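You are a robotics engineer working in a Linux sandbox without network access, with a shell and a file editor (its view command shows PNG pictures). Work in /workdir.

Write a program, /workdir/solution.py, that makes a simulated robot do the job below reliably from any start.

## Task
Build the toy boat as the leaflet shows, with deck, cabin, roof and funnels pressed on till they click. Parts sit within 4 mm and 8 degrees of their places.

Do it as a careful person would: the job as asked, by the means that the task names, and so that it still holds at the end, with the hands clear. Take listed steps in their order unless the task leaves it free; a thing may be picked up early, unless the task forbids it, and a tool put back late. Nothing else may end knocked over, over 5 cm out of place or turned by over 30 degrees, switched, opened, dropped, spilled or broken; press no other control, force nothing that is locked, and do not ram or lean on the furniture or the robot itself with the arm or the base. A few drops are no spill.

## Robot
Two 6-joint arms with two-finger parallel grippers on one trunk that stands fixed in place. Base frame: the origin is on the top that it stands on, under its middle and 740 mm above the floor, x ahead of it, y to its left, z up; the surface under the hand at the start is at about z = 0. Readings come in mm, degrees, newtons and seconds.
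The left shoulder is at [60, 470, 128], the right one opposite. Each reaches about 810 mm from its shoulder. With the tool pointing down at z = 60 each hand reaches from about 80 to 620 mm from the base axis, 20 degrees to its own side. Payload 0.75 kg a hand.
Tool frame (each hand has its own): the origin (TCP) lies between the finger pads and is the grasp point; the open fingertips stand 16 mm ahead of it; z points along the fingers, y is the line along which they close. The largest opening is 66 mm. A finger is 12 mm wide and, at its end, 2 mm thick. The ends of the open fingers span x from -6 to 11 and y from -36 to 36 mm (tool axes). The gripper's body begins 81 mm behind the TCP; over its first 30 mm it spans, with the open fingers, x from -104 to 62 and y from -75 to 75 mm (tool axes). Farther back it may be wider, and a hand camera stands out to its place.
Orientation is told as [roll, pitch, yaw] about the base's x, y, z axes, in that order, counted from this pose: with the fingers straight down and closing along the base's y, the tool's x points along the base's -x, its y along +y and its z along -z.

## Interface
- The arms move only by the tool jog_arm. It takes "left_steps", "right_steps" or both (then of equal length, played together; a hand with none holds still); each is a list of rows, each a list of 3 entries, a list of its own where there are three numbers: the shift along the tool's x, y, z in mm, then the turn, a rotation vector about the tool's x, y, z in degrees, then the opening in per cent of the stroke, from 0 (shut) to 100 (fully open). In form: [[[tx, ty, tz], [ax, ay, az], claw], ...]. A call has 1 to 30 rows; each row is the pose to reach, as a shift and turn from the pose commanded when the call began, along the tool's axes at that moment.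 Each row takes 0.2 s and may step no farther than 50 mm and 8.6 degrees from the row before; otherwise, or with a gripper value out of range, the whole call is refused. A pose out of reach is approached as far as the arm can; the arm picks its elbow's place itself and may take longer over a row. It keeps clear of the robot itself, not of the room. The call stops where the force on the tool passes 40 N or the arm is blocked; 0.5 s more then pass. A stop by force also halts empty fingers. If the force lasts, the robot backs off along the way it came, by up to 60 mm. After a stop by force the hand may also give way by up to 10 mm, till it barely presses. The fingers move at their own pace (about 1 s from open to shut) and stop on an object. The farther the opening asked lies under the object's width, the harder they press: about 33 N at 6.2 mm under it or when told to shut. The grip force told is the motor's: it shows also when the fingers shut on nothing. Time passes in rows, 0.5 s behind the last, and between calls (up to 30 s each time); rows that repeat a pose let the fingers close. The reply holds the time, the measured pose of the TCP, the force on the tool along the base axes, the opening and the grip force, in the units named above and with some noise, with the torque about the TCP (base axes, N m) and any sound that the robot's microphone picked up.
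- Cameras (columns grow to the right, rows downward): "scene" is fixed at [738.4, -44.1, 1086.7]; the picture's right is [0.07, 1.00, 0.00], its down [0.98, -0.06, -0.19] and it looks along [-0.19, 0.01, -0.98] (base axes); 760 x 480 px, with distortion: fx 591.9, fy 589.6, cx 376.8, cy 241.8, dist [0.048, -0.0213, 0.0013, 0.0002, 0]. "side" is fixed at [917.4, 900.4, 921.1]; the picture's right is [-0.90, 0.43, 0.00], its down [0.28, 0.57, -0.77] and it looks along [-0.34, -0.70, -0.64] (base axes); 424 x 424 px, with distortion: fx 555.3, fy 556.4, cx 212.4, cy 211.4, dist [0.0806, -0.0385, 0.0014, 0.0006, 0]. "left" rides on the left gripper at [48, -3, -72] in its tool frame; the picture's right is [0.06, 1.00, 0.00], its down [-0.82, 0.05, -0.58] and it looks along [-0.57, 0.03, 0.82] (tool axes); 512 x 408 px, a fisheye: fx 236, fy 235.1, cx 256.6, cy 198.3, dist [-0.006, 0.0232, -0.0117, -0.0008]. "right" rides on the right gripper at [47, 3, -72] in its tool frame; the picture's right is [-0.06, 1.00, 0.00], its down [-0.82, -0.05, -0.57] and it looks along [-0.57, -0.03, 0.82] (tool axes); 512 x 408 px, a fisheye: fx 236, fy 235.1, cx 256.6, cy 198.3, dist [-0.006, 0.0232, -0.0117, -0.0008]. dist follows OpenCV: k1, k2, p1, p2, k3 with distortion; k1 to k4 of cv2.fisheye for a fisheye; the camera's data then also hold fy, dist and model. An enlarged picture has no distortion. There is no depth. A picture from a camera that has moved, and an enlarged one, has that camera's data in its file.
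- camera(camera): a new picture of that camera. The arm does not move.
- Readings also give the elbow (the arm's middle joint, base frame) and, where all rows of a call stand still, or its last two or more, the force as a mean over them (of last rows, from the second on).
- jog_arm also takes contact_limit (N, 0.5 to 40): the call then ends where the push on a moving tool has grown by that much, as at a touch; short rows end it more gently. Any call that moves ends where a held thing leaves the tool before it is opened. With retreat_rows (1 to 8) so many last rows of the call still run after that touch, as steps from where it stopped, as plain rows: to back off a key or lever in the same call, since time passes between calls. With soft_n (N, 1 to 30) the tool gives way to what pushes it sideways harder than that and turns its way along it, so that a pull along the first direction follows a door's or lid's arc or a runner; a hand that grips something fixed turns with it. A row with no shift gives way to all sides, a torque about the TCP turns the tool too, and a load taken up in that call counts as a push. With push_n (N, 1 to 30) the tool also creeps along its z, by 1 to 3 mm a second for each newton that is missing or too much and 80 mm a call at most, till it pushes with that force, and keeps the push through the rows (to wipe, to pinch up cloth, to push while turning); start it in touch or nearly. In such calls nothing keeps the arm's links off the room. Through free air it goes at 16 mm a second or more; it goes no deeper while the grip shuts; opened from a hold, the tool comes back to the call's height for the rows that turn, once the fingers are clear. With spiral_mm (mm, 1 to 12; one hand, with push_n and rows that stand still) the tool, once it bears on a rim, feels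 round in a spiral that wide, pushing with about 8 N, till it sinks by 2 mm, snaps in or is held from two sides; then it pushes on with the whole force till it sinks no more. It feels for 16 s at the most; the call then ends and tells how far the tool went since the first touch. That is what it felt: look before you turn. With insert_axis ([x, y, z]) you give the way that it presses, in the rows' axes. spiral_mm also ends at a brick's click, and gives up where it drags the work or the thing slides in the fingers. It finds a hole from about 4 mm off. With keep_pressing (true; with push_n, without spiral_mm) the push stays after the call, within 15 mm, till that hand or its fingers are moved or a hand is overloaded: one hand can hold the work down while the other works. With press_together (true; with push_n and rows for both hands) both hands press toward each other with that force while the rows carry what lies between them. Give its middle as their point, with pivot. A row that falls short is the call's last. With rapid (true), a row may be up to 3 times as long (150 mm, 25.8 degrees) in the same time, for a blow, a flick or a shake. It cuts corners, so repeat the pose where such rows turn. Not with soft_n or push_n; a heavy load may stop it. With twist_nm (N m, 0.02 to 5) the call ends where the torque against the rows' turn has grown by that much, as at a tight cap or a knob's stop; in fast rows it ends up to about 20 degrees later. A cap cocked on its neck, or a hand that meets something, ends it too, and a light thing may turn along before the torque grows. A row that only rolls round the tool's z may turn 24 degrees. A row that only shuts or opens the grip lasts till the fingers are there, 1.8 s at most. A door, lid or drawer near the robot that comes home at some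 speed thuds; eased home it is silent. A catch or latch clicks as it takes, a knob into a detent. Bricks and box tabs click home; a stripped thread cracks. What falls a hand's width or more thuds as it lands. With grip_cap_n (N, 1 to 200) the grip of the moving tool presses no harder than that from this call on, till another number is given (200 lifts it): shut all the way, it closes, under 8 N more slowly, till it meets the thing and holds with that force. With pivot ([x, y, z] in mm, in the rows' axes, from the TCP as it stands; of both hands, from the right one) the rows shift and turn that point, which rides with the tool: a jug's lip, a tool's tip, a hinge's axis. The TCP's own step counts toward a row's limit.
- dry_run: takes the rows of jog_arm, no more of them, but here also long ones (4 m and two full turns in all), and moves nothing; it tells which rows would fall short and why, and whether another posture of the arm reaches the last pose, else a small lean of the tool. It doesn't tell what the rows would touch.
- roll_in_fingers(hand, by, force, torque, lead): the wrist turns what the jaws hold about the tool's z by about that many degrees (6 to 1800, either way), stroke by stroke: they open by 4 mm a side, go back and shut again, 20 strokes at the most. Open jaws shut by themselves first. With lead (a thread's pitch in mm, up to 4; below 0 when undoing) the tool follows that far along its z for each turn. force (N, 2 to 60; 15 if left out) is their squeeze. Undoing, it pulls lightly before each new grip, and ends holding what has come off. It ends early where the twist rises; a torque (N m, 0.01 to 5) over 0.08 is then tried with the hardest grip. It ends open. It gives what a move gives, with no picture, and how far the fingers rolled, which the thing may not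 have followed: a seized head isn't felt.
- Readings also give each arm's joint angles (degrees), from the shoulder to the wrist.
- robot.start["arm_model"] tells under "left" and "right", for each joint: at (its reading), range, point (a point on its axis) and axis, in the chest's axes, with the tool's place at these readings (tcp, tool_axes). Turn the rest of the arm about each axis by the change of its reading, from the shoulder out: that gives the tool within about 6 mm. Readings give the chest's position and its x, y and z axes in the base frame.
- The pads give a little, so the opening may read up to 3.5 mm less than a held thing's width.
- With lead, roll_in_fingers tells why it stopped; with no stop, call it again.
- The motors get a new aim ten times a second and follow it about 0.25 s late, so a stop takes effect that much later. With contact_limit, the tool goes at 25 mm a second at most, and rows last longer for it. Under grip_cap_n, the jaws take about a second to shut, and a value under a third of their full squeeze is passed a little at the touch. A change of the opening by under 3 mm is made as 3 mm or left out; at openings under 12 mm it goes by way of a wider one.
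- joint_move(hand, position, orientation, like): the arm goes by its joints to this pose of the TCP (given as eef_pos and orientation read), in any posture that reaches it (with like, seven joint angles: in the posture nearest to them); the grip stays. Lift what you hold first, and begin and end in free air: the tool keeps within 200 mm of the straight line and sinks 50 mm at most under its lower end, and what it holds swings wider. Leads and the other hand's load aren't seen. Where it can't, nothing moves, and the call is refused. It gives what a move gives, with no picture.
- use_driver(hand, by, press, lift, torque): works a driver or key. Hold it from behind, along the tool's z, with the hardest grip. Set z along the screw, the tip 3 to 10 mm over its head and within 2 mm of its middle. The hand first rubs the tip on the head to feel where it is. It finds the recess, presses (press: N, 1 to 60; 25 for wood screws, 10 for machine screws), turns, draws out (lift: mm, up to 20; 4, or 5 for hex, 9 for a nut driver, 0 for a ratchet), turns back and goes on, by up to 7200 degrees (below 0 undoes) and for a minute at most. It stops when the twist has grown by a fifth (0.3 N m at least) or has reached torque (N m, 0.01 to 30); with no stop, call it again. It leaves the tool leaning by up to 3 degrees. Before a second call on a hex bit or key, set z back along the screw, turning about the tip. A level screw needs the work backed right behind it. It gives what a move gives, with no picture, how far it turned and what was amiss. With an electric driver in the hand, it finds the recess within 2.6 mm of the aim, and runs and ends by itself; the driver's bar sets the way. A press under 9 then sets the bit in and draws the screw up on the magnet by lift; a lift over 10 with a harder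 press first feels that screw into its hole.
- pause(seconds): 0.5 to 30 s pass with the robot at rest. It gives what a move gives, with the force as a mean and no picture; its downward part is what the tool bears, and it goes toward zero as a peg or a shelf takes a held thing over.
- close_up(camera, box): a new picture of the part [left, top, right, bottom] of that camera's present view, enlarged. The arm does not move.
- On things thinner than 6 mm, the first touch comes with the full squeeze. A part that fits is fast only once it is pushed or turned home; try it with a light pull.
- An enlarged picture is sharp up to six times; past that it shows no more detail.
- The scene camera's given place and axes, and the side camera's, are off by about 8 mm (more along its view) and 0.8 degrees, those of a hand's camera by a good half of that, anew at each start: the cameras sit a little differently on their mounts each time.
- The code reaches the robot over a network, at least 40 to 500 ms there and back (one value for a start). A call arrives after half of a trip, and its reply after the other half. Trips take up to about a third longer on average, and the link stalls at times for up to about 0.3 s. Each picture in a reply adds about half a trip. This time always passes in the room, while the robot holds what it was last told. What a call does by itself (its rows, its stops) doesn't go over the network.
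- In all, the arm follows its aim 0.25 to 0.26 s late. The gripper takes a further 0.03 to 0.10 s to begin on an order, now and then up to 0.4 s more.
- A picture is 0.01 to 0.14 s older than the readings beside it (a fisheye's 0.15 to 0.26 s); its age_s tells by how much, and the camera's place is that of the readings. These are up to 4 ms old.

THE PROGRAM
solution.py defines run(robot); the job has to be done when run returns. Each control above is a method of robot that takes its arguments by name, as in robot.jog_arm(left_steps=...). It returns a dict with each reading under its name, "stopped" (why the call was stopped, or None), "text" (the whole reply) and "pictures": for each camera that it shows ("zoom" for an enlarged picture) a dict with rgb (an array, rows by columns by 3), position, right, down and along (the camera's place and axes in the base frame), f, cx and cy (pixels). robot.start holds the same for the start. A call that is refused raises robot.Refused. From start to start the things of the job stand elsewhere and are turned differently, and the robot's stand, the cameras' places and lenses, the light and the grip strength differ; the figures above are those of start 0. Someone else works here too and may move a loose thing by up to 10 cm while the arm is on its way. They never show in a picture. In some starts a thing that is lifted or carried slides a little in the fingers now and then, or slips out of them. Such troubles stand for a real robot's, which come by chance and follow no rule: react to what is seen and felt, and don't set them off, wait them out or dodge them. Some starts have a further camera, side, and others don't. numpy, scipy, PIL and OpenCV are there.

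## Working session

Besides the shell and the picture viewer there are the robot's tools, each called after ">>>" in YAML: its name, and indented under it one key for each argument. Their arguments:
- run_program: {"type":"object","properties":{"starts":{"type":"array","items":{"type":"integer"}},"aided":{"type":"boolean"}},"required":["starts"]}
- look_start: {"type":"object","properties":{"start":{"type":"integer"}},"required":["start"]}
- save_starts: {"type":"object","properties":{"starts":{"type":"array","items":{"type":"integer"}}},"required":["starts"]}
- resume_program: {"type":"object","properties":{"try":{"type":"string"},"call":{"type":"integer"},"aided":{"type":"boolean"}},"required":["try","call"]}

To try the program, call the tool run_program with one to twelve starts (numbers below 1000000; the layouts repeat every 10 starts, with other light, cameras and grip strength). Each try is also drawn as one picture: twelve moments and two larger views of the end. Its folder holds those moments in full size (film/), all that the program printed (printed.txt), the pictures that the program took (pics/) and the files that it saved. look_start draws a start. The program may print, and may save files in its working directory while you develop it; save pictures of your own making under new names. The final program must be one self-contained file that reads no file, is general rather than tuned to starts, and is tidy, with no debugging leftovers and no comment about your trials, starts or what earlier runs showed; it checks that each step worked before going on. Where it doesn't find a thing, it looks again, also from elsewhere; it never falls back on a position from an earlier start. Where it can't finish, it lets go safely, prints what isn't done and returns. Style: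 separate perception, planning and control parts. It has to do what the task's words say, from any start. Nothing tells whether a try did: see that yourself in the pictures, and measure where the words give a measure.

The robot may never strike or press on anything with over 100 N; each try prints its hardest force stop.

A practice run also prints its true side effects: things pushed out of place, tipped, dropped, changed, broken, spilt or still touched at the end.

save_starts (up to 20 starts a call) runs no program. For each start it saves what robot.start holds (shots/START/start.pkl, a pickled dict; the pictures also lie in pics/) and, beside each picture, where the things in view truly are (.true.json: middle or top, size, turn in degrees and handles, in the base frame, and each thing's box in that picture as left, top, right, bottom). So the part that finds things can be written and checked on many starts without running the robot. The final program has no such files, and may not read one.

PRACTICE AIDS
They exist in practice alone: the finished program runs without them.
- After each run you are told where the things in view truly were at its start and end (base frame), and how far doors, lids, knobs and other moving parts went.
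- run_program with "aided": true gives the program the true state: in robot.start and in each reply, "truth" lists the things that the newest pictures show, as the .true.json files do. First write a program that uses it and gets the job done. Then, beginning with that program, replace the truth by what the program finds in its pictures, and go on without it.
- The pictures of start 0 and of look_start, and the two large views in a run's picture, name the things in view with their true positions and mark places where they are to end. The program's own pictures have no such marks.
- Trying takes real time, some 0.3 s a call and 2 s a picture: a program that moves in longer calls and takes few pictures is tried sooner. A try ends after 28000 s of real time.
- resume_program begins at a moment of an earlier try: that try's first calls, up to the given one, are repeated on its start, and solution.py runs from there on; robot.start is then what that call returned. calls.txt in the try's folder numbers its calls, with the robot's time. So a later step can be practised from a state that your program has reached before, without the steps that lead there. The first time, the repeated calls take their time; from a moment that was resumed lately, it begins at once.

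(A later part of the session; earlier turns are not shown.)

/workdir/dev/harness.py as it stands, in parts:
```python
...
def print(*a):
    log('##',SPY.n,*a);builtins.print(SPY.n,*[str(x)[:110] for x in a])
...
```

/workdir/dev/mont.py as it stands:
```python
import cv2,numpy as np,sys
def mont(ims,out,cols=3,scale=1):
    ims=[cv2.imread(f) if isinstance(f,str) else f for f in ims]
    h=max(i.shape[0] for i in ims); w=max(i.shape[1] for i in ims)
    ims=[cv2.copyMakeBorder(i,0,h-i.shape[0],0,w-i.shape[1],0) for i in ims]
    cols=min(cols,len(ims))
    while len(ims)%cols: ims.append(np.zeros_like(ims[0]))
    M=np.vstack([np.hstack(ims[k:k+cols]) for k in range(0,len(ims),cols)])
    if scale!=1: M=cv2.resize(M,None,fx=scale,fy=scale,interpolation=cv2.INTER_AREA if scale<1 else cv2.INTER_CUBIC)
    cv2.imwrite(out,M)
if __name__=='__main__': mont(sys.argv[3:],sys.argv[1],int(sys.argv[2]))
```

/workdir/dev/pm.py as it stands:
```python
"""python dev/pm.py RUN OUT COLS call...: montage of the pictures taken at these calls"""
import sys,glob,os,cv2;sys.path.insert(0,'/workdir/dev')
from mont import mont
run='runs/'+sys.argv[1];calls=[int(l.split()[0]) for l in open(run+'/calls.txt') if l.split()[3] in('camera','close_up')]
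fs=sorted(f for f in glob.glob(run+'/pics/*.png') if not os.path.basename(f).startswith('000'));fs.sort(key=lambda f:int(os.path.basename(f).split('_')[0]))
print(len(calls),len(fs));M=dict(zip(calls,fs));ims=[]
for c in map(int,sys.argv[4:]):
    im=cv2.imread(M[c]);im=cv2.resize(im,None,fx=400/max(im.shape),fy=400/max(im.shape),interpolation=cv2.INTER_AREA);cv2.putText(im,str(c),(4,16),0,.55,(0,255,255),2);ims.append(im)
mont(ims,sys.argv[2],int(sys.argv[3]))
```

View /workdir/runs/041_start83/film.png

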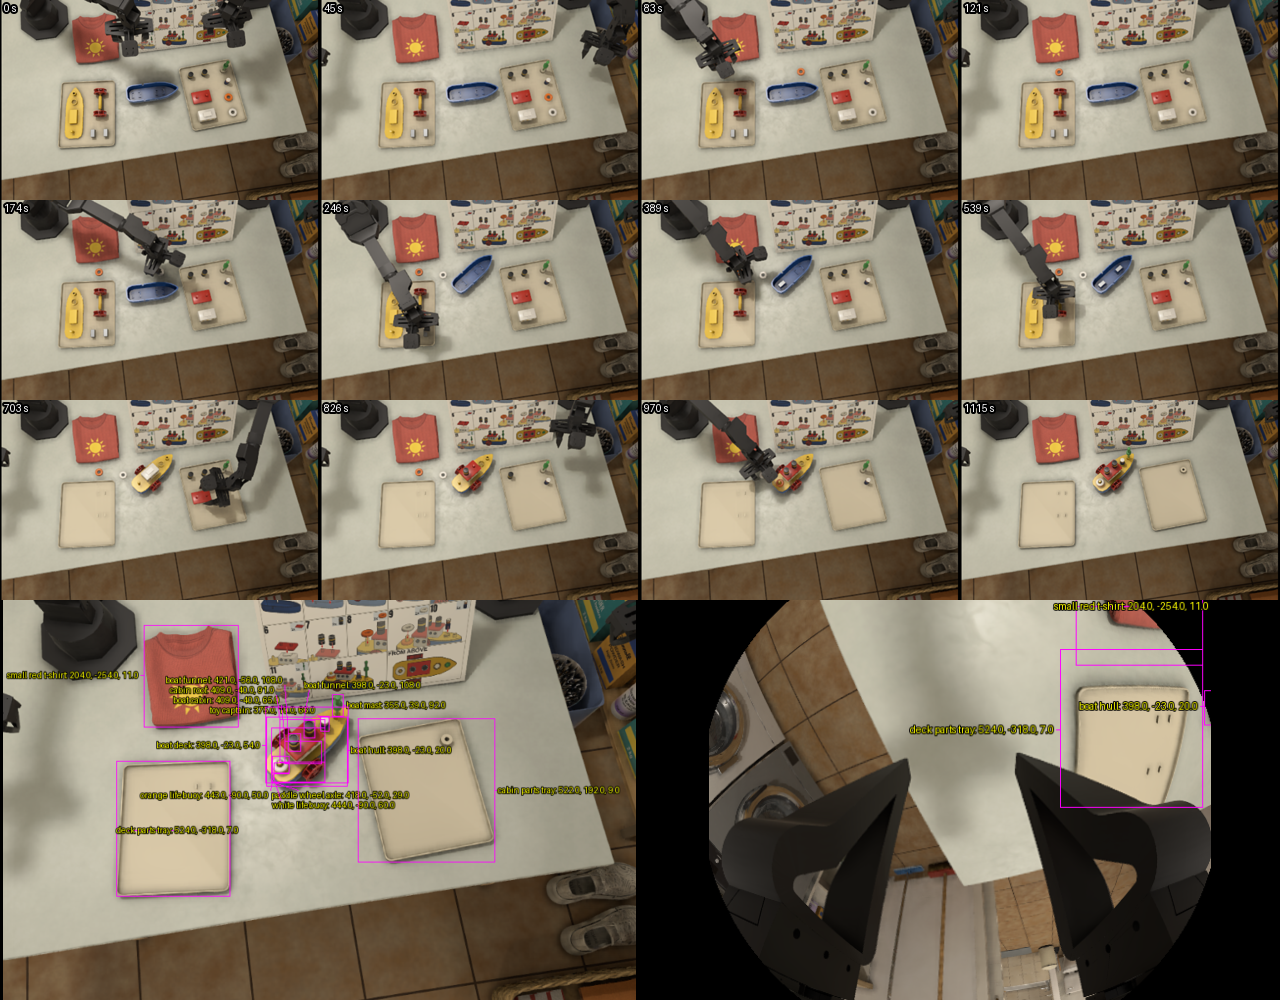

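```bash
cd /workdir && grep -n joint_move runs/041_start83/calls.txt; python - <<'E'
import subprocess
L=[l.split() for l in open('/workdir/runs/041_start83/calls.txt')]
pics=[int(l[0]) for l in L if l[3] in('camera','close_up')]
J=[int(l[0]) for l in L if l[3]=='joint_move' and int(l[0])>30]
sel=[]
for j in J:
    b=[p for p in pics if p<j][-1];a=[p for p in pics if p>j][0];sel+=[b,a]
print(sel);subprocess.run(['python','dev/pm.py','041_start83','/tmp/s83.png','2']+list(map(str,sel)))
E
```

```text
1:1 1.1 s joint_move
8:8 10.5 s joint_move
191:191 309.0 s joint_move
218:218 348.8 s joint_move
231 231
[184, 192, 209, 219]
```

View /tmp/s83.png

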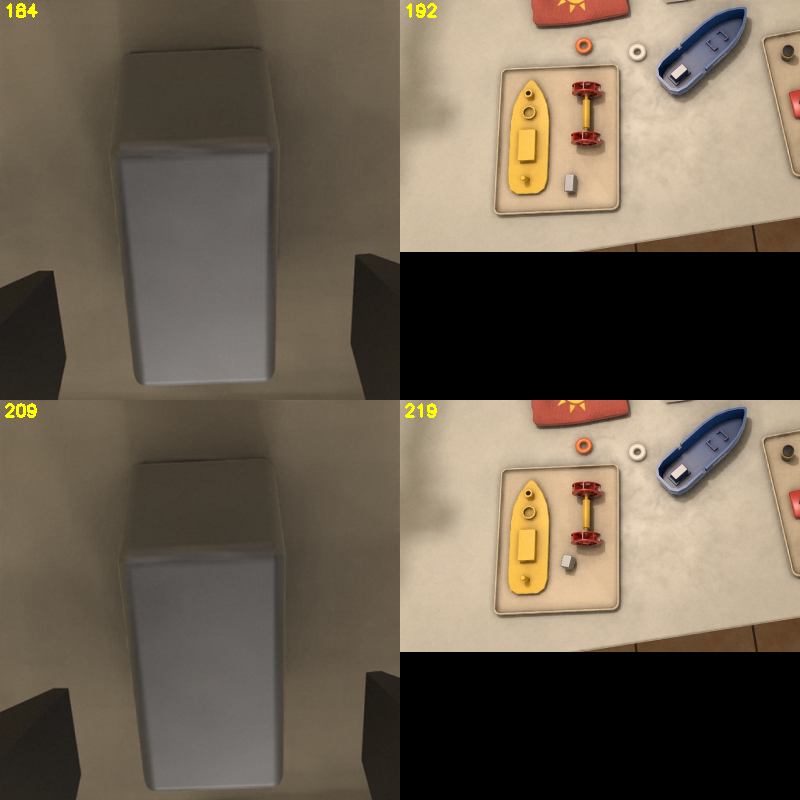

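```bash
cd /workdir && md5sum solution.py runs/041_start80/solution.py runs/041_start89/solution.py; grep -nE "open\(|pickle|truth|# dev|\.note\(|TODO|imwrite|import " solution.py; grep -nE "^\s*#|  # " solution.py | grep -v "# ====" ; grep -n "print(" solution.py; python -c "
import ast;ast.parse(open('solution.py').read());print('ok')"
```

```text
0c6e063dd46e4aeb72a340d06e20ed6f  solution.py
0c6e063dd46e4aeb72a340d06e20ed6f  runs/041_start80/solution.py
0c6e063dd46e4aeb72a340d06e20ed6f  runs/041_start89/solution.py
6:import itertools
8:import cv2
9:import numpy as np
10:from scipy.optimize import lsq_linear
11:from scipy.spatial.transform import Rotation
14:# Geometry
112:# Perception: shapes and their outlines
344:# Perception: the parts of the kit and the fingers
487:# Perception: finding a shape's pose in a picture
818:# Perception: one filter over the poses of the parts, the hands and the cameras
962:# The kit, as the leaflet shows it
1195:# Perception: taking pictures, and looking for things in them
1480:# Planning: room for the hand and the arm, grasps and routes
1743:# Control: one arm with soft, sticky joints
1944:# Control: taking parts and putting them down
2132:# The job: what to do next, and what to do when a step fails
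2156:            print("Trouble:", trouble)
2402:    print("Not on the boat: " + ", ".join(waiting) if waiting else "The boat is built.")
ok
```

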